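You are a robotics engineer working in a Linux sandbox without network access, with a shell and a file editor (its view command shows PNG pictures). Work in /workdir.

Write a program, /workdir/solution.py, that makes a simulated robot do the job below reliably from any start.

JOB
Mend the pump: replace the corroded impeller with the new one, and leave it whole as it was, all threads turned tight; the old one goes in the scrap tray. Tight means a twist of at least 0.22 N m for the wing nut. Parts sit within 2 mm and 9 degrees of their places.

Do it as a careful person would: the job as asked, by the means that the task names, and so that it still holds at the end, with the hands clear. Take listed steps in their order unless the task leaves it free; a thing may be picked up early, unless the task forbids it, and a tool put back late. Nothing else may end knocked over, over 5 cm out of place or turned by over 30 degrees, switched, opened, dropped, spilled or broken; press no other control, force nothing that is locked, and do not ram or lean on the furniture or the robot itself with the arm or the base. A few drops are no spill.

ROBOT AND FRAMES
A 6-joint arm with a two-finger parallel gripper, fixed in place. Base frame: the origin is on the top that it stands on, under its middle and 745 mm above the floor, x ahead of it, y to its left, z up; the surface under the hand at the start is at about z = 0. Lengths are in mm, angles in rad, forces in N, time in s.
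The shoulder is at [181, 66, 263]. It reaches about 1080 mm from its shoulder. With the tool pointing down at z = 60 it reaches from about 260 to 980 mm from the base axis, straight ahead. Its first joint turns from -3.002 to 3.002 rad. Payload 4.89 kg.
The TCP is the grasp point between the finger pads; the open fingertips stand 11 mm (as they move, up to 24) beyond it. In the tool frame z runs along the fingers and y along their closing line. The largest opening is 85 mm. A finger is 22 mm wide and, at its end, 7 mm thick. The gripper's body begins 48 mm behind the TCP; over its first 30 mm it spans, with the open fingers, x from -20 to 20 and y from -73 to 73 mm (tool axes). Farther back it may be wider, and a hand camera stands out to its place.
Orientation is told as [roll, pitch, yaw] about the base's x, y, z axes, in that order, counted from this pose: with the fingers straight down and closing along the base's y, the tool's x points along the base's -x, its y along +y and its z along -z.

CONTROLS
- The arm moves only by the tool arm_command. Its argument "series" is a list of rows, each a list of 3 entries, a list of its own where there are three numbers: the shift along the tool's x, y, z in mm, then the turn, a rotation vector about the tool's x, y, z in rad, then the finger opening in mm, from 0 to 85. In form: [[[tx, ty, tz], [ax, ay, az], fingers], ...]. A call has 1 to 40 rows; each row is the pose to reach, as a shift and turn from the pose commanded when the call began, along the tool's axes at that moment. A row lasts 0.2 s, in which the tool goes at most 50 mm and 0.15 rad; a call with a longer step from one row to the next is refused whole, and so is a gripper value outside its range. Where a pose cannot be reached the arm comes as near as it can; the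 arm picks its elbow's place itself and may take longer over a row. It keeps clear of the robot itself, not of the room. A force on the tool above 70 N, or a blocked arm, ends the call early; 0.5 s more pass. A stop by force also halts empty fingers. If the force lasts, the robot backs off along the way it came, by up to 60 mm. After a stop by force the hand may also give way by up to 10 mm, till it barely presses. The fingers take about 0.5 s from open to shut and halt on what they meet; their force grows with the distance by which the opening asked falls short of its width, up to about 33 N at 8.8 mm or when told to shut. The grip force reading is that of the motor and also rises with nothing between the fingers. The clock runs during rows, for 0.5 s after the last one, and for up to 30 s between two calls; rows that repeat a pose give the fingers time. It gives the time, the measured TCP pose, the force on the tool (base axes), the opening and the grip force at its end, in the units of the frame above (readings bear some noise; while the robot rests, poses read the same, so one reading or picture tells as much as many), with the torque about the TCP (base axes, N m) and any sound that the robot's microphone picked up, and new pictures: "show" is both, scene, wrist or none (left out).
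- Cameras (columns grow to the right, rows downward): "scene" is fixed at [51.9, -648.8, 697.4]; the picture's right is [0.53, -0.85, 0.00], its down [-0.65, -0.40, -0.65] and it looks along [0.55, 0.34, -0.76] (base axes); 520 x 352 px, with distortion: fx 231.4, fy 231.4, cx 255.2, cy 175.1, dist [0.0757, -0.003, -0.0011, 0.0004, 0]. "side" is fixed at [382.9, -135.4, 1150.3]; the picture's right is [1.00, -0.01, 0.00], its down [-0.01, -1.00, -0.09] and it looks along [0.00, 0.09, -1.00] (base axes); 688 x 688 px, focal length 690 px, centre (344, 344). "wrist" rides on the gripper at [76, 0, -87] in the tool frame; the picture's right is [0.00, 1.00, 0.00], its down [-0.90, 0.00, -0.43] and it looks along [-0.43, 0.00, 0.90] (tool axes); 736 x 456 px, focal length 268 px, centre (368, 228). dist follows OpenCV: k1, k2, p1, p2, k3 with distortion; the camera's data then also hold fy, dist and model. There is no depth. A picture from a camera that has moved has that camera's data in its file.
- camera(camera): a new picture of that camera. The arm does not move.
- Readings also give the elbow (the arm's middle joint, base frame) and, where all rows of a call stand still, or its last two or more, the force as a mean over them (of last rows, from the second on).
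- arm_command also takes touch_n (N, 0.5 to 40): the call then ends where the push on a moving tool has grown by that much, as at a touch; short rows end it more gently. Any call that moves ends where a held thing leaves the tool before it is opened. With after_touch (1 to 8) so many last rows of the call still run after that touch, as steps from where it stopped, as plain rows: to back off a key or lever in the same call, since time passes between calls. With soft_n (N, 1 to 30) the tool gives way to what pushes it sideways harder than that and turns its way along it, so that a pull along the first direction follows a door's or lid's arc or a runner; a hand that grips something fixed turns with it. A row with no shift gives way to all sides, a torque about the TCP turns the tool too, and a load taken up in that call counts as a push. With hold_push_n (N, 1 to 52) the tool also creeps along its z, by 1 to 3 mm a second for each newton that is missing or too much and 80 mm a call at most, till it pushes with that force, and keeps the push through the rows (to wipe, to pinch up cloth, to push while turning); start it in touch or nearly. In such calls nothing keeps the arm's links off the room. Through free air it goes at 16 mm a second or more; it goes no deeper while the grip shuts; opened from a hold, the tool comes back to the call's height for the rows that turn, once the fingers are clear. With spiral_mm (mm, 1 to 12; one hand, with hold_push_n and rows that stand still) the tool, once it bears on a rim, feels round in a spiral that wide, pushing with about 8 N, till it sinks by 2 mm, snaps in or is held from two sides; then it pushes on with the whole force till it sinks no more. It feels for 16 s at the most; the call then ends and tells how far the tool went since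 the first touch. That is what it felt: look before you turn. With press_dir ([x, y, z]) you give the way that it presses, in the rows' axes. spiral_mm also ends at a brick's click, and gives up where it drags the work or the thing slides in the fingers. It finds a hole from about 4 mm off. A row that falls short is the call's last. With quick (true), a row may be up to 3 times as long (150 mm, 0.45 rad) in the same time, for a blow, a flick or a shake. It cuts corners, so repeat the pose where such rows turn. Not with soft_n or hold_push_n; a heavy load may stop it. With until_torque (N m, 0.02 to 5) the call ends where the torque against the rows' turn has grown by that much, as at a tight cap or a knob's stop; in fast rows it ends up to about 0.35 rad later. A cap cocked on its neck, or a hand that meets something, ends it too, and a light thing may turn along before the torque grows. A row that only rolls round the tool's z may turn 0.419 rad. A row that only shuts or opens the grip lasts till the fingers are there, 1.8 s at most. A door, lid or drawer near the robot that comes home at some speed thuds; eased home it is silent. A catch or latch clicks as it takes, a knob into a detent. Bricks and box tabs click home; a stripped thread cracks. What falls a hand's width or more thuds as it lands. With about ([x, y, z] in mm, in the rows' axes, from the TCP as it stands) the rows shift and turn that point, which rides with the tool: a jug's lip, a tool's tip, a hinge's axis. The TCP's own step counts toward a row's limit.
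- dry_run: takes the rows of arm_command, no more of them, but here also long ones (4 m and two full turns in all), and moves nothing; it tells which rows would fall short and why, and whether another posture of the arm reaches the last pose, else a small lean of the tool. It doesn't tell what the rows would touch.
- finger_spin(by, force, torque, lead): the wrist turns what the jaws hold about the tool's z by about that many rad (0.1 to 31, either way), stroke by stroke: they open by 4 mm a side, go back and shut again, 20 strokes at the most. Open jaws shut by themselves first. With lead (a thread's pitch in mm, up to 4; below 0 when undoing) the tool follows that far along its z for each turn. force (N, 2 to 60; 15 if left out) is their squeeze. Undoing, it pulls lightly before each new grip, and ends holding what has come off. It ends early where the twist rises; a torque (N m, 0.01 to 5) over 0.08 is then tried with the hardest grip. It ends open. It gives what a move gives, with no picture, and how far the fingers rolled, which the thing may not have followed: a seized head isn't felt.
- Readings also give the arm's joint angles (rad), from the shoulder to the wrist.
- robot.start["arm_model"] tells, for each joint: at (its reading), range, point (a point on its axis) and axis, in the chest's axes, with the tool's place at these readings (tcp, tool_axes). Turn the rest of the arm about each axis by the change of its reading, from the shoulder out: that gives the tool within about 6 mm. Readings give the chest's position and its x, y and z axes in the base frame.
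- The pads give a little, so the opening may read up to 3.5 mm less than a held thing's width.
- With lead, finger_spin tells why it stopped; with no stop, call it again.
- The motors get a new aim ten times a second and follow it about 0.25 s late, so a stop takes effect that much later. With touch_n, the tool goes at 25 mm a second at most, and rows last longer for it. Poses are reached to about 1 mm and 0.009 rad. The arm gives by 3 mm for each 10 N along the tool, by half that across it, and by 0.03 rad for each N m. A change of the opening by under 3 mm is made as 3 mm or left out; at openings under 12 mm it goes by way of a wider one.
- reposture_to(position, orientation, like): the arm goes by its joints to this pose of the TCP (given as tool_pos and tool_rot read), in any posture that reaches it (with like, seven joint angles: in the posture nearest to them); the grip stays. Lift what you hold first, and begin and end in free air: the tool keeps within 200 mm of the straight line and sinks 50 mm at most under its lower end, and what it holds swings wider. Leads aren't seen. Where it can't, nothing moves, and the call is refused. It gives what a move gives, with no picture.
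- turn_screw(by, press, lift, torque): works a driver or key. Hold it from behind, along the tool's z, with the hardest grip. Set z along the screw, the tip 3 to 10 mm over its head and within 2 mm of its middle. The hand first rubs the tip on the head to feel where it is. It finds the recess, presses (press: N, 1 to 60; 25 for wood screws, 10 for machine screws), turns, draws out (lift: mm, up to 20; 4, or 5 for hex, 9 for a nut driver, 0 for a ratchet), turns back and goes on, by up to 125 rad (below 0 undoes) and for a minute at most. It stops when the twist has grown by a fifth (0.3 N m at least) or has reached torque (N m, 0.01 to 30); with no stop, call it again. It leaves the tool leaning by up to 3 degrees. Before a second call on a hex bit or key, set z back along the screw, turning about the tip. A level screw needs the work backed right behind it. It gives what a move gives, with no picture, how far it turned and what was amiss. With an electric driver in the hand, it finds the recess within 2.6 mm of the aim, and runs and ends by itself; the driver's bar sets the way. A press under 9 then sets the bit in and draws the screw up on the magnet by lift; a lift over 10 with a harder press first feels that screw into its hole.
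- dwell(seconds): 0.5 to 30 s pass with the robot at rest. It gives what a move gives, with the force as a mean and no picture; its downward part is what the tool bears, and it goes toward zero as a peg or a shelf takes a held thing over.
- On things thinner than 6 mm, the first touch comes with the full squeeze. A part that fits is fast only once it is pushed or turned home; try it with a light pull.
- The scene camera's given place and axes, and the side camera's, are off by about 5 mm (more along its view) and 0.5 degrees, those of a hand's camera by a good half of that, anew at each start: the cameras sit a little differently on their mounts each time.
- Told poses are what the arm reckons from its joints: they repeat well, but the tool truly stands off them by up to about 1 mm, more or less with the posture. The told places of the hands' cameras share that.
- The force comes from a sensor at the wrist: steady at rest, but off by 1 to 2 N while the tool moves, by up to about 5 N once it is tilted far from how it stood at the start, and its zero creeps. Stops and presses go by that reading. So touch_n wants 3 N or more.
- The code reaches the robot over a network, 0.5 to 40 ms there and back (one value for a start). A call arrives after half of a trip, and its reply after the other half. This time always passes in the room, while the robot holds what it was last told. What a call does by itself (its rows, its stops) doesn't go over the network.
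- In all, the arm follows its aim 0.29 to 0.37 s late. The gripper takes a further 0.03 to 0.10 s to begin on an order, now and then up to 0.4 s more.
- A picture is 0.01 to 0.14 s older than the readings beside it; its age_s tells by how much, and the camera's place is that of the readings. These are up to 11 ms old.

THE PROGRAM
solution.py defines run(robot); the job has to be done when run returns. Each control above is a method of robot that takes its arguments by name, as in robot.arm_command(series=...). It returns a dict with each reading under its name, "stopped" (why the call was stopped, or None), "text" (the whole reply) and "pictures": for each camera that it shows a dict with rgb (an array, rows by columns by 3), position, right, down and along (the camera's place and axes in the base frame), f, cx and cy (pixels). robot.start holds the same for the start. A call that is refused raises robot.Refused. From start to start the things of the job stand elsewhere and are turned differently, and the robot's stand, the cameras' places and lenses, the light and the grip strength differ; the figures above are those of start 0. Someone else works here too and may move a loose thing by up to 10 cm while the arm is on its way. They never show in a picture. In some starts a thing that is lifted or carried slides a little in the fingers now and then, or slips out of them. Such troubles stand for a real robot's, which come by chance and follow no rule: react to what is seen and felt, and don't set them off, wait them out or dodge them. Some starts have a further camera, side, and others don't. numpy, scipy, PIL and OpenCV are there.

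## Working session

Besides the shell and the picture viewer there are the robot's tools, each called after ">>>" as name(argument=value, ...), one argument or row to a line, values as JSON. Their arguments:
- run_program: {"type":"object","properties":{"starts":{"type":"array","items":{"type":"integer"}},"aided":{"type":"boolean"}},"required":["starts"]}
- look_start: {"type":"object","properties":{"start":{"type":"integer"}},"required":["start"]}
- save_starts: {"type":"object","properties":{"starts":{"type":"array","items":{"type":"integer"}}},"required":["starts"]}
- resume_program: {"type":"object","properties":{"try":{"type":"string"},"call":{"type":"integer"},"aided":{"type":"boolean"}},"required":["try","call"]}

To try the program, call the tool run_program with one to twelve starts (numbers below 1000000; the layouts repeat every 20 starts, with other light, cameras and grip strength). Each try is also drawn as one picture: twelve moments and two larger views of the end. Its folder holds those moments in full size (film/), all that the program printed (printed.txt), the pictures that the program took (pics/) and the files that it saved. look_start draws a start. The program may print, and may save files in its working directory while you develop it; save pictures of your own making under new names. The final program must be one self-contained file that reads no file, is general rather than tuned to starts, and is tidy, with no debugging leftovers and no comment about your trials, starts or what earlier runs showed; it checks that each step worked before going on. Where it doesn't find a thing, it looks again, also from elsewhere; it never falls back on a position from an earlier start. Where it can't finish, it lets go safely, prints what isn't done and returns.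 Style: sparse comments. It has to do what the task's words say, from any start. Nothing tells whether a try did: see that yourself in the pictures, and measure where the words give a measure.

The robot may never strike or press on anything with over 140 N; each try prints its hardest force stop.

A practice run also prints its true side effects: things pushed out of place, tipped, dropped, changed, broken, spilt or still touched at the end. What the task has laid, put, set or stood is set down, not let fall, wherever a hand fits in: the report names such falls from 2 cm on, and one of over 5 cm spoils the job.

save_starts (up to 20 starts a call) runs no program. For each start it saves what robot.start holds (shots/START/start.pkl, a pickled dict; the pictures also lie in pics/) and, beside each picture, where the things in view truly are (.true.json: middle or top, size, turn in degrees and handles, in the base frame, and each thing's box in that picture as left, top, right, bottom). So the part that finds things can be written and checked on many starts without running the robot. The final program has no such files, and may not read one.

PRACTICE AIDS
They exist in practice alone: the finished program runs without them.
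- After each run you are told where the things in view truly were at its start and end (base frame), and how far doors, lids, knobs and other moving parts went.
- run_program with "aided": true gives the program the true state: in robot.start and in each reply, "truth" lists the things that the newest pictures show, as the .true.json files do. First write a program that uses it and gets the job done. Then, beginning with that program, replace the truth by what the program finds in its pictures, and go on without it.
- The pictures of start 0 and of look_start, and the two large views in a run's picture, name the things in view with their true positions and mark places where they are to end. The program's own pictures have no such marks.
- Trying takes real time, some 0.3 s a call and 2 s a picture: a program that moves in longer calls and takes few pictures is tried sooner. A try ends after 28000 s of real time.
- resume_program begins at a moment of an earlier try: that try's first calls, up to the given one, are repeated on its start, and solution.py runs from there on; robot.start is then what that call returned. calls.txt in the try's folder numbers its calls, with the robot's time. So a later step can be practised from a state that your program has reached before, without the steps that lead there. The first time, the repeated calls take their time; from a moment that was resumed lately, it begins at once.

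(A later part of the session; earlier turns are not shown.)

>>> run_program(
  starts=[2,5,9,10,12,13,16,17,18],
  aided=true,
)

```text
start 2: the program ran to its end; ended at 286 s after 107 calls; force stops 0; side effects: pressed on patio bench pump with the arm or base; picture: runs/022_start2/film.png
truly, at the start (base frame, mm): new impeller middle [618.0, -286.0, 13.0], turned 178.0 degrees; pump cover middle [351.0, -356.0, 176.0], turned -45.0 degrees; wing nut middle [314.0, -297.0, 171.0], turned -45.0 degrees; wing nut middle [410.0, -393.0, 171.0], turned -45.0 degrees; corroded impeller middle [362.0, -345.0, 165.0], turned -45.0 degrees; scrap tray inside top [665.0, -502.0, 4.0], turned -45.0 degrees
truly, at the end (base frame, mm): new impeller middle [618.0, -286.0, 13.0], turned 178.0 degrees; pump cover middle [352.0, -356.0, 176.0], turned -45.0 degrees; wing nut middle [314.0, -297.0, 171.0], turned -45.0 degrees; wing nut middle [400.0, -565.0, 6.0], turned -114.0 degrees; corroded impeller middle [362.0, -345.0, 165.0], turned -45.0 degrees; scrap tray inside top [665.0, -502.0, 4.0], turned -45.0 degrees; scrap tray middle [665.0, -502.0, 14.0], turned -45.0 degrees
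149 Trying again: the first wing nut slipped out
201 Trying again: the first wing nut slipped out
251 Trying again: the way was blocked
256 Trying again: the way was blocked
261 Trying again: the way was blocked
265 Trying again: the way was blocked
269 Trying again: the way was blocked
273 Trying again: the way was blocked
273 Stopped: the way was blocked. Not done: taking off the first wing nut, taking off the second wing nut, lifting off the cover, scrapping the corroded impeller, fitting the new impeller, fitting the cover, screwing on the second wing nut, screwing on the first wing nut.

start 5: the program ran to its end; ended at 545 s after 191 calls; force stops 0; side effects: none; picture: runs/022_start5/film.png
truly, at the start (base frame, mm): new impeller middle [675.0, -307.0, 13.0], turned -150.0 degrees; pump cover middle [422.0, -356.0, 176.0], turned -45.0 degrees; wing nut middle [385.0, -297.0, 171.0], turned -45.0 degrees; wing nut middle [481.0, -393.0, 171.0], turned -45.0 degrees; corroded impeller middle [433.0, -345.0, 165.0], turned -45.0 degrees; scrap tray inside top [643.0, -502.0, 4.0], turned 25.0 degrees
truly, at the end (base frame, mm): new impeller middle [675.0, -307.0, 13.0], turned -150.0 degrees; pump cover middle [562.0, -164.0, 26.0], turned -57.0 degrees; wing nut middle [192.0, -354.0, 11.0], turned -90.0 degrees; wing nut middle [481.0, -583.0, 11.0], turned -65.0 degrees; corroded impeller middle [433.0, -345.0, 165.0], turned -45.0 degrees; scrap tray inside top [643.0, -502.0, 4.0], turned 25.0 degrees; pump leaflet middle [413.0, 57.0, 133.0], turned -24.0 degrees
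270 Trying again: the second wing nut slipped out
346 Trying again: the cover slipped out
380 Trying again: the cover wasn't where it had been seen
413 Trying again: the cover wasn't where it had been seen
420 Trying again: the cover wasn't where it had been seen
449 Trying again: the cover wasn't where it had been seen
480 Trying again: the cover wasn't where it had been seen
508 Trying again: the cover wasn't where it had been seen
542 Trying again: the cover wasn't where it had been seen
542 Stopped: the cover wasn't where it had been seen. Not done: lifting off the cover, scrapping the corroded impeller, fitting the new impeller, fitting the cover, screwing on the second wing nut, screwing on the first wing nut.

start 9: the program ran to its end; ended at 442 s after 225 calls; force stops 1, the hardest at 72 N; side effects: none; picture: runs/022_start9/film.png
truly, at the start (base frame, mm): new impeller middle [481.0, -398.0, 13.0], turned 55.0 degrees; pump cover middle [316.0, -320.0, 176.0], turned -45.0 degrees; wing nut middle [279.0, -262.0, 171.0], turned -45.0 degrees; wing nut middle [375.0, -358.0, 171.0], turned -45.0 degrees; corroded impeller middle [327.0, -310.0, 165.0], turned -45.0 degrees; scrap tray inside top [629.0, -467.0, 4.0], turned -45.0 degrees; scrap tray middle [629.0, -467.0, 14.0], turned -45.0 degrees
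truly, at the end (base frame, mm): new impeller middle [327.0, -310.0, 165.0], turned 131.0 degrees; pump cover middle [316.0, -319.0, 176.0], turned -45.0 degrees; wing nut middle [107.0, -386.0, 11.0], turned -104.0 degrees; wing nut middle [414.0, -535.0, 11.0], turned -68.0 degrees; corroded impeller middle [629.0, -469.0, 17.0], turned -50.0 degrees; scrap tray inside top [629.0, -467.0, 4.0], turned -45.0 degrees; scrap tray middle [629.0, -467.0, 14.0], turned -45.0 degrees
402 Trying again: the second wing nut slipped out
435 Trying again: the second wing nut wasn't where it had been seen
435 Stopped: the second wing nut lies out of reach. Not done: screwing on the second wing nut, screwing on the first wing nut.

start 10: the program ran to its end; ended at 473 s after 163 calls; force stops 0; side effects: none; picture: runs/022_start10/film.png
truly, at the start (base frame, mm): new impeller middle [408.0, -413.0, 13.0], turned -56.0 degrees; pump cover middle [281.0, -285.0, 176.0], turned -45.0 degrees; wing nut middle [243.0, -226.0, 171.0], turned -45.0 degrees; wing nut middle [339.0, -322.0, 171.0], turned -45.0 degrees; corroded impeller middle [291.0, -274.0, 165.0], turned -45.0 degrees; scrap tray inside top [566.0, -359.0, 4.0], turned 90.0 degrees
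truly, at the end (base frame, mm): new impeller middle [292.0, -275.0, 165.0], turned 45.0 degrees; pump cover middle [281.0, -285.0, 176.0], turned -45.0 degrees; wing nut middle [485.0, -165.0, 11.0], turned -33.0 degrees; wing nut middle [298.0, -514.0, 11.0], turned -79.0 degrees; corroded impeller middle [568.0, -359.0, 17.0], turned -47.0 degrees; scrap tray inside top [566.0, -359.0, 4.0], turned 90.0 degrees; scrap tray middle [566.0, -359.0, 14.0], turned 90.0 degrees; pump leaflet middle [315.0, 127.0, 133.0], turned -27.0 degrees
409 Trying again: the second wing nut slipped out
449 Trying again: the second wing nut wasn't where it had been seen
466 Stopped: there is no room for the second wing nut. Not done: screwing on the second wing nut, screwing on the first wing nut.

start 12: the program ran to its end; ended at 657 s after 282 calls; force stops 0; side effects: none; picture: runs/022_start12/film.png
truly, at the start (base frame, mm): new impeller middle [450.0, -135.0, 13.0], turned -66.0 degrees; pump cover middle [281.0, -144.0, 176.0], turned -45.0 degrees; wing nut middle [243.0, -85.0, 171.0], turned -45.0 degrees; wing nut middle [339.0, -181.0, 171.0], turned -45.0 degrees; corroded impeller middle [291.0, -133.0, 165.0], turned -45.0 degrees; scrap tray inside top [542.0, -285.0, 4.0], turned 168.0 degrees
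truly, at the end (base frame, mm): new impeller middle [291.0, -133.0, 165.0], turned -45.0 degrees; pump cover middle [281.0, -144.0, 176.0], turned -45.0 degrees; wing nut middle [243.0, -85.0, 171.0], turned 17.0 degrees; wing nut middle [339.0, -181.0, 171.0], turned 9.0 degrees; corroded impeller middle [543.0, -286.0, 17.0], turned -45.0 degrees; scrap tray inside top [542.0, -285.0, 4.0], turned 168.0 degrees; scrap tray middle [542.0, -285.0, 14.0], turned 168.0 degrees
654 The pump is mended.

start 13: the program ran to its end; ended at 662 s after 217 calls; force stops 0; side effects: none; picture: runs/022_start13/film.png
truly, at the start (base frame, mm): new impeller middle [190.0, -701.0, 13.0], turned -157.0 degrees; pump cover middle [197.0, -500.0, 176.0], turned -90.0 degrees; wing nut middle [212.0, -432.0, 171.0], turned -90.0 degrees; wing nut middle [212.0, -568.0, 171.0], turned -90.0 degrees; corroded impeller middle [212.0, -500.0, 165.0], turned -90.0 degrees; scrap tray inside top [351.0, -610.0, 4.0], turned -95.0 degrees
truly, at the end (base frame, mm): new impeller middle [212.0, -500.0, 165.0], turned -179.0 degrees; pump cover middle [197.0, -500.0, 176.0], turned -90.0 degrees; wing nut middle [212.0, -432.0, 171.0], turned -58.0 degrees; wing nut middle [212.0, -568.0, 171.0], turned -12.0 degrees; corroded impeller middle [352.0, -611.0, 17.0], turned -76.0 degrees; scrap tray inside top [351.0, -610.0, 4.0], turned -95.0 degrees; scrap tray middle [351.0, -610.0, 14.0], turned -95.0 degrees
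659 The pump is mended.

start 16: the program ran to its end; ended at 685 s after 242 calls; force stops 1, the hardest at 84 N; side effects: none; picture: runs/022_start16/film.png
truly, at the start (base frame, mm): new impeller middle [166.0, -649.0, 13.0], turned -151.0 degrees; pump cover middle [147.0, -450.0, 176.0], turned -90.0 degrees; wing nut middle [162.0, -382.0, 171.0], turned -90.0 degrees; wing nut middle [162.0, -518.0, 171.0], turned -90.0 degrees; corroded impeller middle [162.0, -450.0, 165.0], turned -90.0 degrees; scrap tray inside top [265.0, -775.0, 4.0], turned -90.0 degrees
truly, at the end (base frame, mm): new impeller middle [162.0, -450.0, 165.0], turned -180.0 degrees; pump cover middle [148.0, -450.0, 176.0], turned -90.0 degrees; wing nut middle [162.0, -382.0, 171.0], turned -68.0 degrees; wing nut middle [162.0, -518.0, 171.0], turned -15.0 degrees; corroded impeller middle [265.0, -776.0, 17.0], turned -85.0 degrees; scrap tray inside top [265.0, -775.0, 4.0], turned -90.0 degrees; scrap tray middle [265.0, -775.0, 14.0], turned -90.0 degrees
16 Trying again: the way was blocked
682 The pump is mended.

start 17: the program ran to its end; ended at 807 s after 279 calls; force stops 0; side effects: none; picture: runs/022_start17/film.png
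truly, at the start (base frame, mm): new impeller middle [553.0, -243.0, 13.0], turned 91.0 degrees; pump cover middle [281.0, -285.0, 176.0], turned -45.0 degrees; wing nut middle [243.0, -226.0, 171.0], turned -45.0 degrees; wing nut middle [339.0, -322.0, 171.0], turned -45.0 degrees; corroded impeller middle [291.0, -274.0, 165.0], turned -45.0 degrees; scrap tray inside top [594.0, -431.0, 4.0], turned -45.0 degrees
truly, at the end (base frame, mm): new impeller middle [291.0, -275.0, 165.0], turned 46.0 degrees; pump cover middle [281.0, -285.0, 176.0], turned -45.0 degrees; wing nut middle [243.0, -226.0, 171.0], turned -49.0 degrees; wing nut middle [339.0, -322.0, 171.0], turned -175.0 degrees; corroded impeller middle [594.0, -433.0, 17.0], turned -51.0 degrees; scrap tray inside top [594.0, -431.0, 4.0], turned -45.0 degrees; scrap tray middle [594.0, -431.0, 14.0], turned -45.0 degrees
322 Trying again: the corroded impeller slipped out
584 Trying again: the first wing nut slipped out
629 Trying again: the first wing nut wasn't where it had been seen
804 The pump is mended.

start 18: the program ran to its end; ended at 821 s after 299 calls; force stops 0; side effects: none; picture: runs/022_start18/film.png
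truly, at the start (base frame, mm): new impeller middle [495.0, -326.0, 13.0], turned -173.0 degrees; pump cover middle [351.0, -214.0, 176.0], turned -45.0 degrees; wing nut middle [314.0, -156.0, 171.0], turned -45.0 degrees; wing nut middle [410.0, -252.0, 171.0], turned -45.0 degrees; corroded impeller middle [362.0, -204.0, 165.0], turned -45.0 degrees; scrap tray inside top [665.0, -361.0, 4.0], turned -45.0 degrees
truly, at the end (base frame, mm): new impeller middle [362.0, -204.0, 165.0], turned -134.0 degrees; pump cover middle [352.0, -214.0, 176.0], turned -45.0 degrees; wing nut middle [314.0, -156.0, 171.0], turned -27.0 degrees; wing nut middle [410.0, -252.0, 171.0], turned 6.0 degrees; corroded impeller middle [664.0, -360.0, 17.0], turned -42.0 degrees; scrap tray inside top [665.0, -361.0, 4.0], turned -45.0 degrees; scrap tray middle [665.0, -361.0, 14.0], turned -45.0 degrees
380 Trying again: the cover slipped out
575 Trying again: the first wing nut slipped out
618 Trying again: the first wing nut slipped out
658 Trying again: the first wing nut wasn't where it had been seen
818 The pump is mended.
```

```bash
cd /workdir && sed -n '/^ *1[2-9][0-9]\./,$p' runs/022_start2/log.txt | cut -c1-250 | grep -v outline | head -100
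```

```text
 127.0 #38 take_off/unscrew 31  [410.8, -393.5, 201.8] [0.0, 0.0, 0.46] w 4.2 F [0.24, -0.84, -7.14] Tz -0.03    
 135.0 #39 take_off/unscrew 31  [410.5, -393.1, 204.7] [0.0, -0.0, 0.47] w 4.2 F [-0.27, 0.48, -0.01] Tz -0.01    
 143.0 #40 unscrew/caught 3  [410.6, -393.1, 206.5] [0.0, -0.0, 0.47] w 4.2 F [-0.51, 0.26, 0.03] Tz -0.02    
 144.3 #40   > hold first wing nut in hand [ 0. -0. 36.] 0.0s
 144.3 #41 take_off/lift 5  [410.8, -393.4, 232.2] [0.0, -0.0, 0.47] w 4.2 F [-0.3, 0.2, 0.0] Tz -0.02    
 145.9 #41   > spots first wing nut [[466.0, -561.0, 0.0], [422.0, -577.0, 0.0], [374.0, -585.0, 0.0]] 0.2s
 145.9 #43 park/set_down 21  [440.0, -482.2, 173.1] [0.0, -0.0, -0.38] w 0.0 F [-0.5, 0.1, 0.4] Tz 0.0 stopped in row 11: the held thing left the tool; the commanded pose is thud  
 149.0 #44 park/set_down 0 {'seconds': 2} [440.0, -482.1, 173.0] [0.0, -0.0, -0.38] w 0.0 F [-0.28, 0.48, 0.45] Tz -0.01    
 149.0 #44 PRINT Trying again: the first wing nut slipped out
 149.0 #46 search/look_round 15  [468.8, -454.6, 329.7] [0.0, 0.0, 0.78] w 85.1 F [-0.4, 0.16, 0.17] Tz -0.01    d010_look_round
 155.2 #48 search/look_round 20  [457.5, -518.1, 329.9] [-0.0, 0.0, -1.12] w 85.1 F [-0.35, 0.52, 0.08] Tz -0.01    d011_look_round
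 160.0 #50 search/look_round 20  [400.7, -486.5, 329.9] [-0.01, 0.0, -3.02] w 85.1 F [-0.11, 0.34, 0.26] Tz -0.01    d012_look_round
 164.8 #50   > candidates first wing nut [[434.0, -457.0, 9.0], [822.0, -797.0, 9.0], [210.0, -177.0, 9.0], [110.0, -5.0, 9.0], [194.0, 115.0, 9.0], [238.0, 79.0, 9.0]] 0.4s
 164.8 #52 search/look_closely 21  [472.2, -523.4, 84.1] [0.0, -0.0, -1.05] w 85.1 F [-0.1, 0.0, 0.4] Tz 0.0    d013_look_closely
 170.2 #54 search/look_closely 8  [438.7, -466.2, 118.1] [0.0, -0.0, -1.05] w 85.1 F [-0.65, 0.43, 0.36] Tz 0.0    d014_look_closely
 172.6 #54   > match [434.1, -457.1, 1.1] y-5.5 t13 0.87 2.0s
 172.6 #54   > examine first wing nut [434.1, -457.1, 1.1] y-5.5 t13 TRUE [432.0, -457.0, 11.0] y-7.0 t0 2.0s
 172.6 #54   > match [434.2, -457.0, 1.7] y-5.7 t13 0.87 0.1s
 172.6 #54   > refit first wing nut [434.2, -457.0, 1.7] y-5.7 t13 TRUE [432.0, -457.0, 11.0] y-7.0 t0 0.1s
 172.6 #56 take_off/take 30  [431.7, -457.2, 94.7] [0.0, -0.0, 1.47] w 53.2 F [-0.7, 0.6, 0.3] Tz 0.0    d015_take
 182.8 #56   > match [435.0, -458.4, 1.7] y-15.6 t13 0.88 0.1s
 182.8 #56   > refit first wing nut [435.0, -458.4, 1.7] y-15.6 t13 TRUE [432.0, -457.0, 11.0] y-7.0 t0 0.1s
 182.8 #57 take_off/take 11 {'touch_n': 5} [431.9, -458.0, 54.6] [0.0, -0.0, 1.3] w 53.2 F [-0.4, 0.3, 0.3] Tz 0.0    d016_take
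 185.8 #57   > match [434.6, -459.1, 1.7] y-17.6 t13 0.85 0.1s
 185.8 #57   > refit first wing nut [434.6, -459.1, 1.7] y-17.6 t13 TRUE [432.0, -457.0, 11.0] y-7.0 t0 0.1s
 185.8 #58 take_off/take 8 {'touch_n': 5} [431.9, -458.0, 29.2] [0.0, -0.0, 1.27] w 53.2 F [-0.4, 0.2, 0.1] Tz 0.0    d017_take
 188.2 #58   > match [434.7, -459.6, 1.7] y-20.4 t13 0.85 0.1s
 188.2 #58   > refit first wing nut [434.7, -459.6, 1.7] y-20.4 t13 TRUE [432.0, -457.0, 11.0] y-7.0 t0 0.1s
 188.2 #58   > grasp first wing nut ODD  w 33 yaw 1.22 lean [ 0. -0.  0.]
 188.2 #59 _close_on/close_on 2  [431.9, -458.6, 30.0] [-0.0, 0.0, 1.22] w 53.2 F [-0.5, 0.7, 0.4] Tz -0.01    
 189.5 #60 _close_on/close_on 3  [431.9, -458.6, 29.9] [-0.0, 0.0, 1.22] w 33.4 F [-0.49, 0.74, 0.26] Tz -0.01    
 191.2 #60   > hold first wing nut in hand [-0.1 -0.  28.4] 0.0s
 191.2 #61 take_off/lift 2  [432.0, -458.7, 39.6] [-0.0, 0.0, 1.22] w 33.4 F [-0.1, 0.6, -0.4] Tz -0.03    
 192.2 #61   > spots first wing nut [[466.0, -561.0, 0.0], [422.0, -577.0, 0.0], [374.0, -585.0, 0.0]] 0.2s
 192.2 #63 park/set_down 26  [465.5, -561.5, 44.7] [0.0, 0.0, -1.14] w 32.3 F [0.0, 0.3, 0.7] Tz 0.01    
 198.5 #64 park/set_down 11 {'touch_n': 3} [465.8, -561.8, 29.1] [0.0, 0.0, -1.14] w 14.1 F [-0.5, 0.1, 0.1] Tz 0.0 stopped in row 11: the force on the tool changed by as much as was ask   
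 201.2 #65 park/set_down 0 {'seconds': 2} [465.8, -561.9, 29.4] [0.0, 0.0, -1.14] w 14.1 F [-0.54, 0.17, 0.18] Tz 0.0    
 201.2 #65 PRINT Trying again: the first wing nut slipped out
 201.2 #67 search/look_round 21  [494.7, -533.8, 331.0] [0.0, -0.0, 0.76] w 84.7 F [-0.16, 0.09, -0.08] Tz -0.02    d018_look_round
 208.6 #69 search/look_round 20  [482.1, -597.8, 330.4] [0.0, 0.0, -1.14] w 84.7 F [-0.63, 0.29, 0.13] Tz 0.0    d019_look_round
 213.4 #71 search/look_round 20  [425.7, -565.6, 329.5] [0.0, 0.0, -3.04] w 84.7 F [0.18, 0.09, 0.23] Tz -0.01    d020_look_round
 218.2 #71   > candidates first wing nut [[478.0, -533.0, 9.0], [326.0, -321.0, 189.0], [934.0, -693.0, 9.0], [190.0, -125.0, 9.0], [982.0, -645.0, 9.0], [278.0, 7.0, 9.0]] 0.3s
 218.2 #73 search/look_closely 21  [515.7, -599.1, 84.0] [-0.0, 0.0, -1.05] w 84.7 F [-0.6, 0.3, 0.3] Tz 0.01    d021_look_closely
 223.6 #75 search/look_closely 7  [483.2, -541.9, 83.9] [-0.0, 0.0, -1.05] w 84.7 F [-0.28, 0.54, -0.03] Tz -0.01    d022_look_closely
 225.8 #75   > match [478.2, -544.6, 10.3] y153.4 t114 0.97 3.8s
 225.8 #75   > examine first wing nut [478.2, -544.6, 10.3] y153.4 t114 TRUE [482.0, -535.0, 6.0] y-24.0 t115 3.8s
 225.8 #75   > match [478.2, -544.6, 11.2] y154.1 t114 0.97 0.1s
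 225.8 #75   > refit first wing nut [478.2, -544.6, 11.2] y154.1 t114 TRUE [482.0, -535.0, 6.0] y-24.0 t115 0.1s
 225.8 #77 take_off/take 17  [496.9, -500.7, 85.3] [0.0, -0.44, -1.97] w 52.8 F [-1.0, -0.4, 0.0] Tz 0.06    d023_take
 234.3 #77   > match [478.4, -543.7, 11.2] y154.0 t114 0.93 0.1s
 234.3 #77   > refit first wing nut [478.4, -543.7, 11.2] y154.0 t114 TRUE [482.0, -535.0, 6.0] y-24.0 t115 0.1s
 234.3 #78 take_off/take 10 {'touch_n': 5} [490.7, -515.3, 53.5] [0.0, -0.44, -1.97] w 52.8 F [-0.6, 0.1, 0.4] Tz 0.05    d024_take
 237.1 #78   > match [479.1, -543.2, 11.2] y154.7 t114 0.93 0.1s
 237.1 #78   > refit first wing nut [479.1, -543.2, 11.2] y154.7 t114 TRUE [482.0, -535.0, 6.0] y-24.0 t115 0.1s
 237.1 #79 take_off/take 7 {'touch_n': 5} [486.5, -524.9, 30.1] [0.0, -0.44, -1.96] w 52.8 F [-0.4, -0.4, 0.1] Tz 0.03    d025_take
 239.3 #79   > match [478.7, -543.4, 11.2] y154.0 t114 0.93 0.1s
 239.3 #79   > refit first wing nut [478.7, -543.4, 11.2] y154.0 t114 TRUE [482.0, -535.0, 6.0] y-24.0 t115 0.1s
 239.3 #79   > grasp first wing nut ODD low w 33 yaw -1.97 lean [-0.4   0.17  0.  ]
 239.3 #80 _close_on/close_on 11 {'touch_n': 3} [487.7, -527.6, 25.3] [0.01, -0.44, -1.98] w 52.8 F [-0.5, 0.6, -0.1] Tz 0.05    
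 242.3 #81 _close_on/close_on 2  [485.4, -524.8, 23.4] [-0.01, -0.44, -1.97] w 52.8 F [-0.3, -0.2, -0.2] Tz 0.01    
 243.4 #82 _close_on/close_on 3  [486.8, -523.9, 25.5] [-0.0, -0.44, -1.97] w 33.8 F [0.87, -0.08, 4.27] Tz 0.06    
 244.9 #82   > hold first wing nut in hand [-13.   -0.   21.9] 0.0s
 244.9 #83 take_off/lift 2  [485.6, -523.1, 31.5] [-0.01, -0.44, -1.97] w 33.8 F [-0.2, -0.2, -0.3] Tz 0.0    
 246.0 #83   > spots first wing nut [[470.0, -561.0, 0.0], [498.0, -597.0, 0.0], [426.0, -577.0, 0.0]] 0.2s
 246.0 #85 park/set_down 37  [474.5, -536.7, 104.6] [0.56, 0.13, -2.58] w 33.8 F [-0.4, 1.3, 0.1] Tz -0.03 stopped in row 18: the arm was blocked (forearm on something outside);   
 250.4 #86 park/set_down 1  [474.6, -536.7, 134.4] [0.56, 0.13, -2.58] w 33.8 F [0.2, 1.4, 0.3] Tz -0.08    
 251.3 #86 PRINT Trying again: the way was blocked
 251.3 #86   > spots first wing nut [[466.0, -561.0, 0.0], [494.0, -597.0, 0.0], [422.0, -577.0, 0.0]] 0.2s
 251.3 #88 park/set_down 17  [459.0, -538.0, 119.4] [0.6, 0.64, -2.81] w 33.8 F [0.3, 1.6, 0.2] Tz -0.15 stopped in row 10: the arm was blocked (forearm on something outside);   
 254.8 #89 park/set_down 1  [458.9, -537.5, 149.3] [0.6, 0.64, -2.81] w 33.8 F [0.6, 1.7, 0.7] Tz -0.17    
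 255.7 #89 PRINT Trying again: the way was blocked
 255.7 #89   > spots first wing nut [[466.0, -561.0, 0.0], [422.0, -577.0, 0.0], [494.0, -597.0, 0.0]] 0.2s
 255.7 #91 park/set_down 15  [448.3, -554.5, 74.0] [0.0, 1.22, 2.79] w 33.8 F [0.7, 1.6, 0.8] Tz -0.21 stopped in row 15: the arm was blocked (forearm on something outside);   
 260.2 #92 park/set_down 1  [448.2, -554.6, 104.1] [0.0, 1.22, 2.79] w 33.8 F [1.3, 1.8, 0.5] Tz -0.26    
 261.1 #92 PRINT Trying again: the way was blocked
 261.1 #92   > spots first wing nut [[458.0, -565.0, 0.0], [414.0, -581.0, 0.0], [450.0, -613.0, 0.0]] 0.2s
 261.1 #94 park/set_down 7  [440.5, -558.4, 73.3] [0.0, 1.22, 2.78] w 33.8 F [1.3, 1.6, 0.9] Tz -0.23 stopped in row 7: the arm was blocked (forearm on something outside);    
 264.2 #95 park/set_down 1  [440.4, -558.3, 103.5] [0.0, 1.22, 2.78] w 33.8 F [1.0, 1.7, 0.0] Tz -0.23    
 265.1 #95 PRINT Trying again: the way was blocked
 265.1 #95   > spots first wing nut [[450.0, -569.0, 0.0], [406.0, -581.0, 0.0], [438.0, -613.0, 0.0]] 0.2s
 265.1 #97 park/set_down 7  [432.4, -562.5, 76.9] [0.05, 1.23, 2.82] w 33.8 F [0.8, 1.9, 0.3] Tz -0.24 stopped in row 7: the arm was blocked (forearm on something outside);    
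 268.5 #98 park/set_down 1  [432.2, -562.3, 106.9] [0.05, 1.23, 2.82] w 33.8 F [0.8, 1.4, 0.8] Tz -0.18    
 269.4 #98 PRINT Trying again: the way was blocked
 269.4 #98   > spots first wing nut [[438.0, -573.0, 0.0], [394.0, -585.0, 0.0], [482.0, -585.0, 0.0]] 0.2s
 269.4 #100 park/set_down 7  [421.2, -565.9, 72.7] [0.01, 1.22, 2.75] w 33.8 F [1.1, 1.9, 0.4] Tz -0.26 stopped in row 7: the arm was blocked (forearm on something outside);    
 272.6 #101 park/set_down 1  [421.5, -565.9, 102.7] [0.01, 1.22, 2.75] w 33.8 F [0.6, 1.2, 0.7] Tz -0.14    
 273.4 #101 PRINT Trying again: the way was blocked
 273.4 #101 PRINT Stopped: the way was blocked. Not done: taking off the first wing nut, taking off the second wing nut, lifting off the cover, scrapping the corroded impeller, fitting the new impeller, fitting the cover, screwing on the second wing 
 273.4 #101   > spots first wing nut [[426.0, -577.0, 0.0], [382.0, -589.0, 0.0], [470.0, -565.0, 0.0]] 0.3s
 273.4 #103 park/set_down 7  [408.8, -570.0, 73.2] [0.01, 1.22, 2.73] w 33.8 F [1.0, 1.4, 0.4] Tz -0.19 stopped in row 7: the arm was blocked (forearm on something outside);    
 276.6 #104 park/set_down 1  [409.0, -569.9, 103.0] [0.01, 1.22, 2.73] w 33.8 F [1.6, 1.4, 0.7] Tz -0.22    
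 277.5 #105 run/withdraw 28 {'touch_n': 3} [408.9, -570.0, 72.9] [0.02, 1.22, 2.74] w 33.8 F [1.5, 1.7, 1.0] Tz -0.26 stopped in row 18: the arm was blocked (forearm on something outside);   
 282.2 #106 run/withdraw 3  [408.9, -570.0, 72.9] [0.02, 1.22, 2.74] w 51.7 F [1.07, 1.71, 0.9] Tz -0.25    
 283.7 #107 run/withdraw 8  [382.8, -557.8, 329.8] [0.02, 1.22, 2.74] w 51.7 F [1.6, 2.4, 0.8] Tz -0.36    
```

View /workdir/runs/022_start2/film.png

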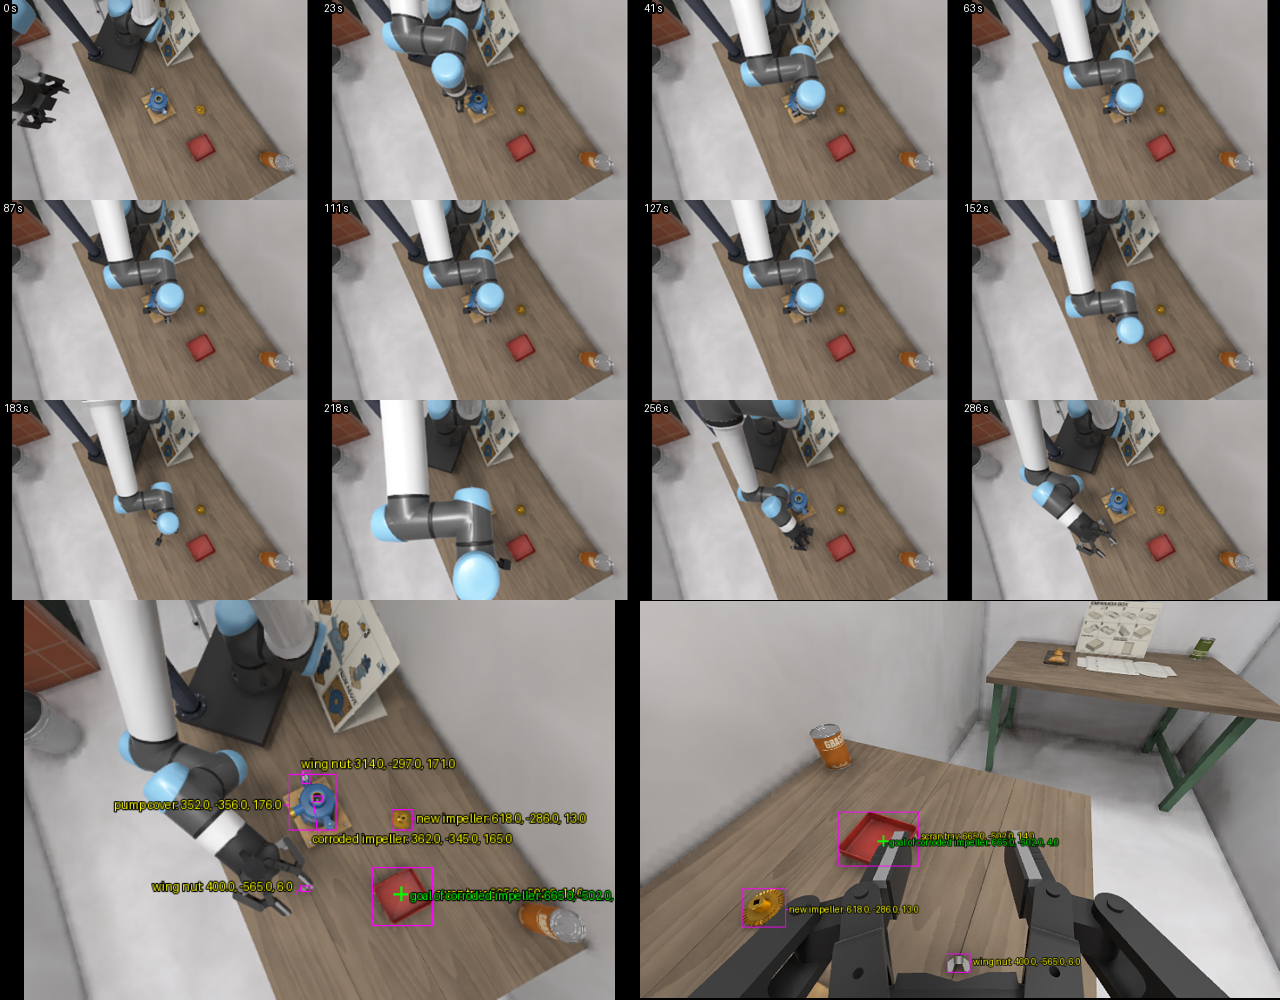

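```bash
cd /workdir && echo S16; head -22 runs/022_start16/log.txt | cut -c1-260; echo S9; awk '$1>385' runs/022_start9/log.txt | cut -c1-250 | grep -v -E "outline|> match" | head -60; grep -n "70 N\|above\|force on the tool rose\|blocked" runs/022_start9/log.txt | cut -c1-250 | head
```

```text
S16
   0.0 #1    dry _survey/survey row 2, 3, 4, 5, 6, 7, 8, 9, 10, 11, 12, 13, 14, 15, 16 (row 2: the arm would meet the robo
   0.0 #2    dry _survey/survey row 3, 4, 5, 6, 7, 8, 9, 10, 11, 12, 13, 14, 15, 16, 17, 18, 19, 20, 21, 22, 23, 24, 25, 2
   0.0 #3    dry _survey/survey row 2, 3, 4, 5, 6, 7, 8, 9, 10, 11, 12, 13, 14, 15, 16, 17, 18, 19, 20, 21, 22, 23 (row 2:
   0.0 #4    dry _survey/survey row 2, 3, 4, 5, 6, 7, 8, 9, 10, 11, 12, 13, 14, 15, 16, 17, 18, 19, 20, 21, 22, 23, 24, 25
   0.0 #5    dry _survey/survey row 2, 3, 4, 5, 6, 7, 8, 9, 10, 11, 12, 13, 14, 15, 16, 17, 18, 19, 20, 21, 22, 23, 24, 25
   0.0 #6    dry _survey/survey row 2, 3, 4, 5, 6, 7, 8, 9, 10, 11, 12, 13, 14, 15, 16, 17, 18 (row 2: the arm would meet 
   0.0 #7    dry _survey/survey row 5, 6, 7, 8, 9, 10, 11, 12, 13, 14, 15, 16, 17, 18, 19, 20, 21, 22, 23, 24, 25, 26, 27 
   0.0 #8    dry _survey/survey row 2, 3, 4, 5, 6, 7, 8, 9, 10, 11, 12, 13, 14, 15, 16, 17, 18, 19, 20, 21, 22, 23, 24, 25
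   0.0 #9    dry _survey/survey row 2, 3, 4, 5, 6, 7, 8, 9, 10, 11, 12, 13, 15, 16, 17, 18, 19, 20, 21, 22, 23, 24, 25, 26
   0.0 #10    dry _survey/survey row 2, 3, 4, 5, 6, 7, 8, 9, 10, 11, 12, 13, 14, 15, 16, 17, 18, 19, 20, 21, 22, 23, 24, 25
   0.0 #11    dry _survey/survey row 2, 3, 4, 5, 6, 7, 8, 9, 10, 11, 12, 13, 14, 15, 16, 17, 18, 19, 20, 21, 22, 23, 24 (ro
   0.0 #12 REFUSED dry_run the rows must be a list of 1 to 40 entries
   0.0 #13    dry _survey/survey row 2, 3, 4, 5, 6, 7, 8, 9, 10, 11, 12, 13, 14, 15, 16, 17, 18, 19, 20, 21, 22, 23, 24, 25
   0.0 #14 REFUSED dry_run the rows must be a list of 1 to 40 entries
   0.0 #15 REFUSED dry_run the rows must be a list of 1 to 40 entries
   0.0 #16    dry survey/pump_guesses row 2, 3, 4, 5, 6, 7, 8, 9, 10, 11, 12, 13, 14, 15, 16, 17, 18, 19, 20, 21, 22, 23 (row 2:
   0.0 #18 survey/pump_guesses 40  [315.1, -752.2, 450.2] [0.0, -0.0, -0.7] w 85.1 F [0.3, 0.0, 0.1] Tz -0.01    
  10.1 #19 survey/pump_guesses 38  [575.1, -608.3, 452.8] [0.04, -0.02, -1.02] w 77.6 F [0.2, -0.2, 1.3] Tz -0.01 stopped in row 20: the force on the tool passed its limit at 84 N (the   d000_pump_guesses
  14.5 #20 survey/pump_guesses 1  [572.8, -610.3, 471.9] [0.01, -0.01, -1.0] w 82.0 F [-19.4, 4.0, -9.2] Tz 0.79   SHORT 
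  16.0 #20 PRINT Trying again: the way was blocked
  16.0 #22 _survey/survey 27  [173.1, -485.5, 400.4] [0.0, 0.01, -1.65] w 85.1 F [0.4, 0.0, 0.4] Tz 0.0    d001_survey
  22.3 #24 survey/look_round 20  [199.6, -436.2, 400.4] [0.0, -0.0, 0.25] w 85.1 F [0.0, -0.2, 0.3] Tz -0.01    d002_look_round
S9
 386.2 #125 run/fit 5  [328.0, -309.7, 239.8] [0.0, 0.0, -0.79] w 58.5 F [0.0, -0.2, -0.3] Tz 0.0    d028_fit
 387.8 #125   > refit cover [327.5, -309.9, 150.0] y-45.3 t0 TRUE [326.6, -310.4, 176.0] y-45.0 t0 0.1s
 387.8 #127 fetch/take 17  [107.3, -386.2, 100.4] [0.0, 0.0, -1.8] w 21.6 F [0.2, -0.1, 0.4] Tz 0.01    d029_take
 392.0 #127   > refit second wing nut [107.2, -386.9, 0.0] y-102.4 t0 TRUE [107.0, -386.0, 11.0] y-103.0 t0 0.1s
 392.0 #128 fetch/take 10 {'touch_n': 5} [107.1, -387.1, 60.7] [0.0, 0.01, -1.78] w 21.6 F [0.1, -0.4, 0.5] Tz 0.01    d030_take
 394.8 #128   > refit second wing nut [107.5, -386.4, 0.0] y-102.6 t0 TRUE [107.0, -386.0, 11.0] y-103.0 t0 0.1s
 394.8 #129 fetch/take 7 {'touch_n': 5} [107.6, -386.9, 35.6] [0.0, 0.0, -1.78] w 21.6 F [0.0, 0.0, 0.2] Tz 0.01    d031_take
 396.9 #129   > refit second wing nut [107.8, -386.3, -0.0] y-103.5 t0 TRUE [107.0, -386.0, 11.0] y-103.0 t0 0.1s
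 396.9 #129   > grasp second wing nut plain  w 4 yaw -1.81 lean [0. 0. 0.]
 396.9 #130 _close_on/close_on 2  [107.5, -387.0, 35.7] [-0.0, 0.0, -1.81] w 21.6 F [0.1, -0.3, 0.3] Tz 0.0    
 398.1 #131 _close_on/close_on 3  [107.5, -387.0, 35.7] [-0.0, 0.0, -1.81] w 4.1 F [0.12, -0.29, 0.11] Tz 0.0    
 399.5 #131   > hold second wing nut in hand [ 0.6  0.  35.7] 0.0s
 399.5 #132 fetch/lift 2  [107.6, -386.6, 45.8] [-0.0, 0.0, -1.81] w 4.1 F [0.0, -0.4, -0.1] Tz -0.01    
 400.5 #134 screw_on/start_thread 24  [112.2, -383.9, 99.4] [-0.0, -0.01, -1.76] w 0.0 F [-0.3, -0.9, 0.1] Tz 0.01 stopped in row 4: the held thing left the tool; the commanded pose is    
 401.7 #135 screw_on/start_thread 0 {'seconds': 2} [112.2, -383.9, 99.4] [-0.0, -0.01, -1.76] w 0.0 F [-0.33, -0.38, 0.23] Tz 0.0    
 401.7 #135 PRINT Trying again: the second wing nut slipped out
 401.7 #137 search/look_round 21  [152.2, -379.0, 330.0] [0.0, 0.0, 0.11] w 85.2 F [-0.19, -0.38, 0.09] Tz 0.0    d032_look_round
 409.0 #139 search/look_round 20  [103.1, -422.6, 329.8] [-0.0, 0.0, -1.79] w 85.2 F [0.18, -0.34, 0.03] Tz 0.0    d033_look_round
 413.8 #140    dry search/look_round row 4, 5, 6, 7 (row 4: the arm would meet the robot's body; short by 3.0 mm and 0.087 rad;
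 413.8 #141    dry search/look_round row 11, 12, 13 (row 11: the arm would meet the robot's body; short by 14.0 mm and 0.0 rad;
 413.8 #142    dry search/look_round row 7, 8, 9, 10, 11, 12, 13 (row 7: the arm would meet the robot's body; short by 3.0 mm a
 413.8 #143    dry search/look_round row 15, 16, 17 (row 15: the arm would meet the robot's body; short by 9.0 mm and 0.0 rad; 
 413.8 #144    dry search/look_round row 20, 21, 22 (row 20: the arm would meet the robot's body; short by 10.0 mm and 0.0 rad;
 413.8 #144   > candidates second wing nut [[107.0, -386.0, 9.0], [271.0, 182.0, 9.0], [539.0, -366.0, 9.0], [403.0, -186.0, 9.0], [163.0, 218.0, 9.0], [-161.0, -186.0, 9.0]] 0.4s
 413.8 #146 search/look_closely 14  [107.4, -461.7, 83.9] [0.0, -0.0, -1.57] w 85.2 F [0.2, -0.3, 0.3] Tz 0.01    d034_look_closely
 417.8 #148 search/look_closely 7  [108.4, -395.8, 84.2] [0.0, -0.0, -1.57] w 85.2 F [-0.19, 0.03, 0.04] Tz 0.01    d035_look_closely
 420.0 #148   > examine second wing nut [107.6, -384.8, 14.1] y125.9 t153 TRUE [107.0, -386.0, 11.0] y-104.0 t0 3.3s
 420.0 #148   > refit second wing nut [107.5, -384.8, 14.1] y126.2 t153 TRUE [107.0, -386.0, 11.0] y-104.0 t0 0.1s
 420.0 #150 fetch/take 32  [172.9, -409.2, 54.7] [-0.0, 1.04, -0.29] w 53.2 F [-0.7, 0.7, 2.2] Tz 0.14    d036_take
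 431.0 #150   > refit second wing nut [110.5, -386.4, 14.1] y-24.4 t153 TRUE [107.0, -386.0, 11.0] y-104.0 t0 0.1s
 431.0 #151 fetch/take 13 {'touch_n': 5} [166.0, -400.9, 54.6] [-0.03, 1.0, -0.09] w 53.2 F [-1.4, 0.6, 1.4] Tz 0.14 stopped in row 6: the arm was blocked (forearm on something outside);    d037_take
 432.8 #151   > refit second wing nut [110.0, -386.5, 14.1] y-27.3 t153 TRUE [107.0, -386.0, 11.0] y-104.0 t0 0.1s
 432.8 #152 fetch/take 3  [166.0, -400.8, 54.6] [-0.03, 1.0, -0.09] w 53.2 F [-1.23, 0.49, 1.38] Tz 0.11    
 434.1 #153 fetch/take 1  [199.8, -402.7, 76.7] [-0.03, 1.0, -0.09] w 53.2 F [-1.6, 0.5, 1.2] Tz 0.12    
 435.0 #153 PRINT Trying again: the second wing nut wasn't where it had been seen
 435.0 #154    dry fetch/take row 12, 13, 14, 15, 16, 17, 18, 19 (row 12: the arm would meet the robot's body; short by 
 435.0 #155    dry fetch/take row 13, 14, 15, 16, 17, 18, 19, 20, 21 (row 13: the arm would meet the robot's body; short
 435.0 #156    dry fetch/take row 13, 14, 15, 16, 17, 18, 19, 20, 21 (row 13: the arm would meet the robot's body; short
 435.0 #157    dry fetch/take row 15, 16, 17, 18, 19, 20, 21, 22, 23, 24, 25 (row 15: the arm would meet the robot's bod
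 435.0 #158    dry fetch/take row 23, 24, 25, 26, 27, 28, 29, 30 (row 23: the arm would meet the robot's body; short by 
 435.0 #159    dry fetch/take row 13, 14, 15, 16, 17, 18, 19 (row 13: the arm would meet the robot's body; short by 12.0
 435.0 #160    dry fetch/take row 14, 15, 16, 17, 18, 19, 20, 21 (row 14: the arm would meet the robot's body; short by 
 435.0 #161    dry fetch/take row 13, 14, 15, 16, 17, 18, 19, 20, 21 (row 13: the arm would meet the robot's body; short
 435.0 #162    dry fetch/take row 16, 17, 18, 19, 20, 21, 22, 23, 24, 25 (row 16: the arm would meet the robot's body; s
 435.0 #163    dry fetch/take row 23, 24, 25, 26, 27, 28, 29, 30 (row 23: the arm would meet the robot's body; short by 
 435.0 #164    dry fetch/take row 12, 13, 14, 15, 16, 17, 18 (row 12: the arm would meet the robot's body; short by 6.0 
 435.0 #165    dry fetch/take row 14, 15, 16, 17, 18, 19, 20, 21 (row 14: the arm would meet the robot's body; short by 
 435.0 #166    dry fetch/take row 13, 14, 15, 16, 17, 18, 19, 20, 21 (row 13: the arm would meet the robot's body; short
 435.0 #167    dry fetch/take row 16, 17, 18, 19, 20, 21, 22, 23, 24, 25 (row 16: the arm would meet the robot's body; s
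 435.0 #168    dry fetch/take row 22, 23, 24, 25, 26, 27, 28, 29, 30 (row 22: the arm would meet the robot's body; short
 435.0 #169    dry fetch/take row 12, 13, 14, 15, 16, 17, 18 (row 12: the arm would meet the robot's body; short by 3.0 
 435.0 #170    dry fetch/take row 15, 16, 17, 18, 19, 20, 21 (row 15: the arm would meet the robot's body; short by 10.0
 435.0 #171    dry fetch/take row 14, 15, 16, 17, 18, 19, 20, 21 (row 14: the arm would meet the robot's body; short by 
 435.0 #172    dry fetch/take row 16, 17, 18, 19, 20, 21, 22, 23, 24 (row 16: the arm would meet the robot's body; short
 435.0 #173    dry fetch/take row 22, 23, 24, 25, 26, 27, 28, 29, 30 (row 22: the arm would meet the robot's body; short
 435.0 #174    dry fetch/take row 12, 13, 14, 15, 16, 17 (row 12: the arm would meet the robot's body; short by 8.0 mm a
 435.0 #175    dry fetch/take row 15, 16, 17, 18, 19, 20, 21 (row 15: the arm would meet the robot's body; short by 4.0 
 435.0 #176    dry fetch/take row 14, 15, 16, 17, 18, 19, 20, 21 (row 14: the arm would meet the robot's body; short by 
 435.0 #177    dry fetch/take row 16, 17, 18, 19, 20, 21, 22, 23, 24 (row 16: the arm would meet the robot's body; short
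 435.0 #178    dry fetch/take row 23, 24, 25, 26, 27, 28, 29, 30 (row 23: the arm would meet the robot's body; short by 
209: 431.0 #151 fetch/take 13 {'touch_n': 5} [166.0, -400.9, 54.6] [-0.03, 1.0, -0.09] w 53.2 F [-1.4, 0.6, 1.4] Tz 0.14 stopped in row 6: the arm was blocked (forearm on something outside);    d037_take
```

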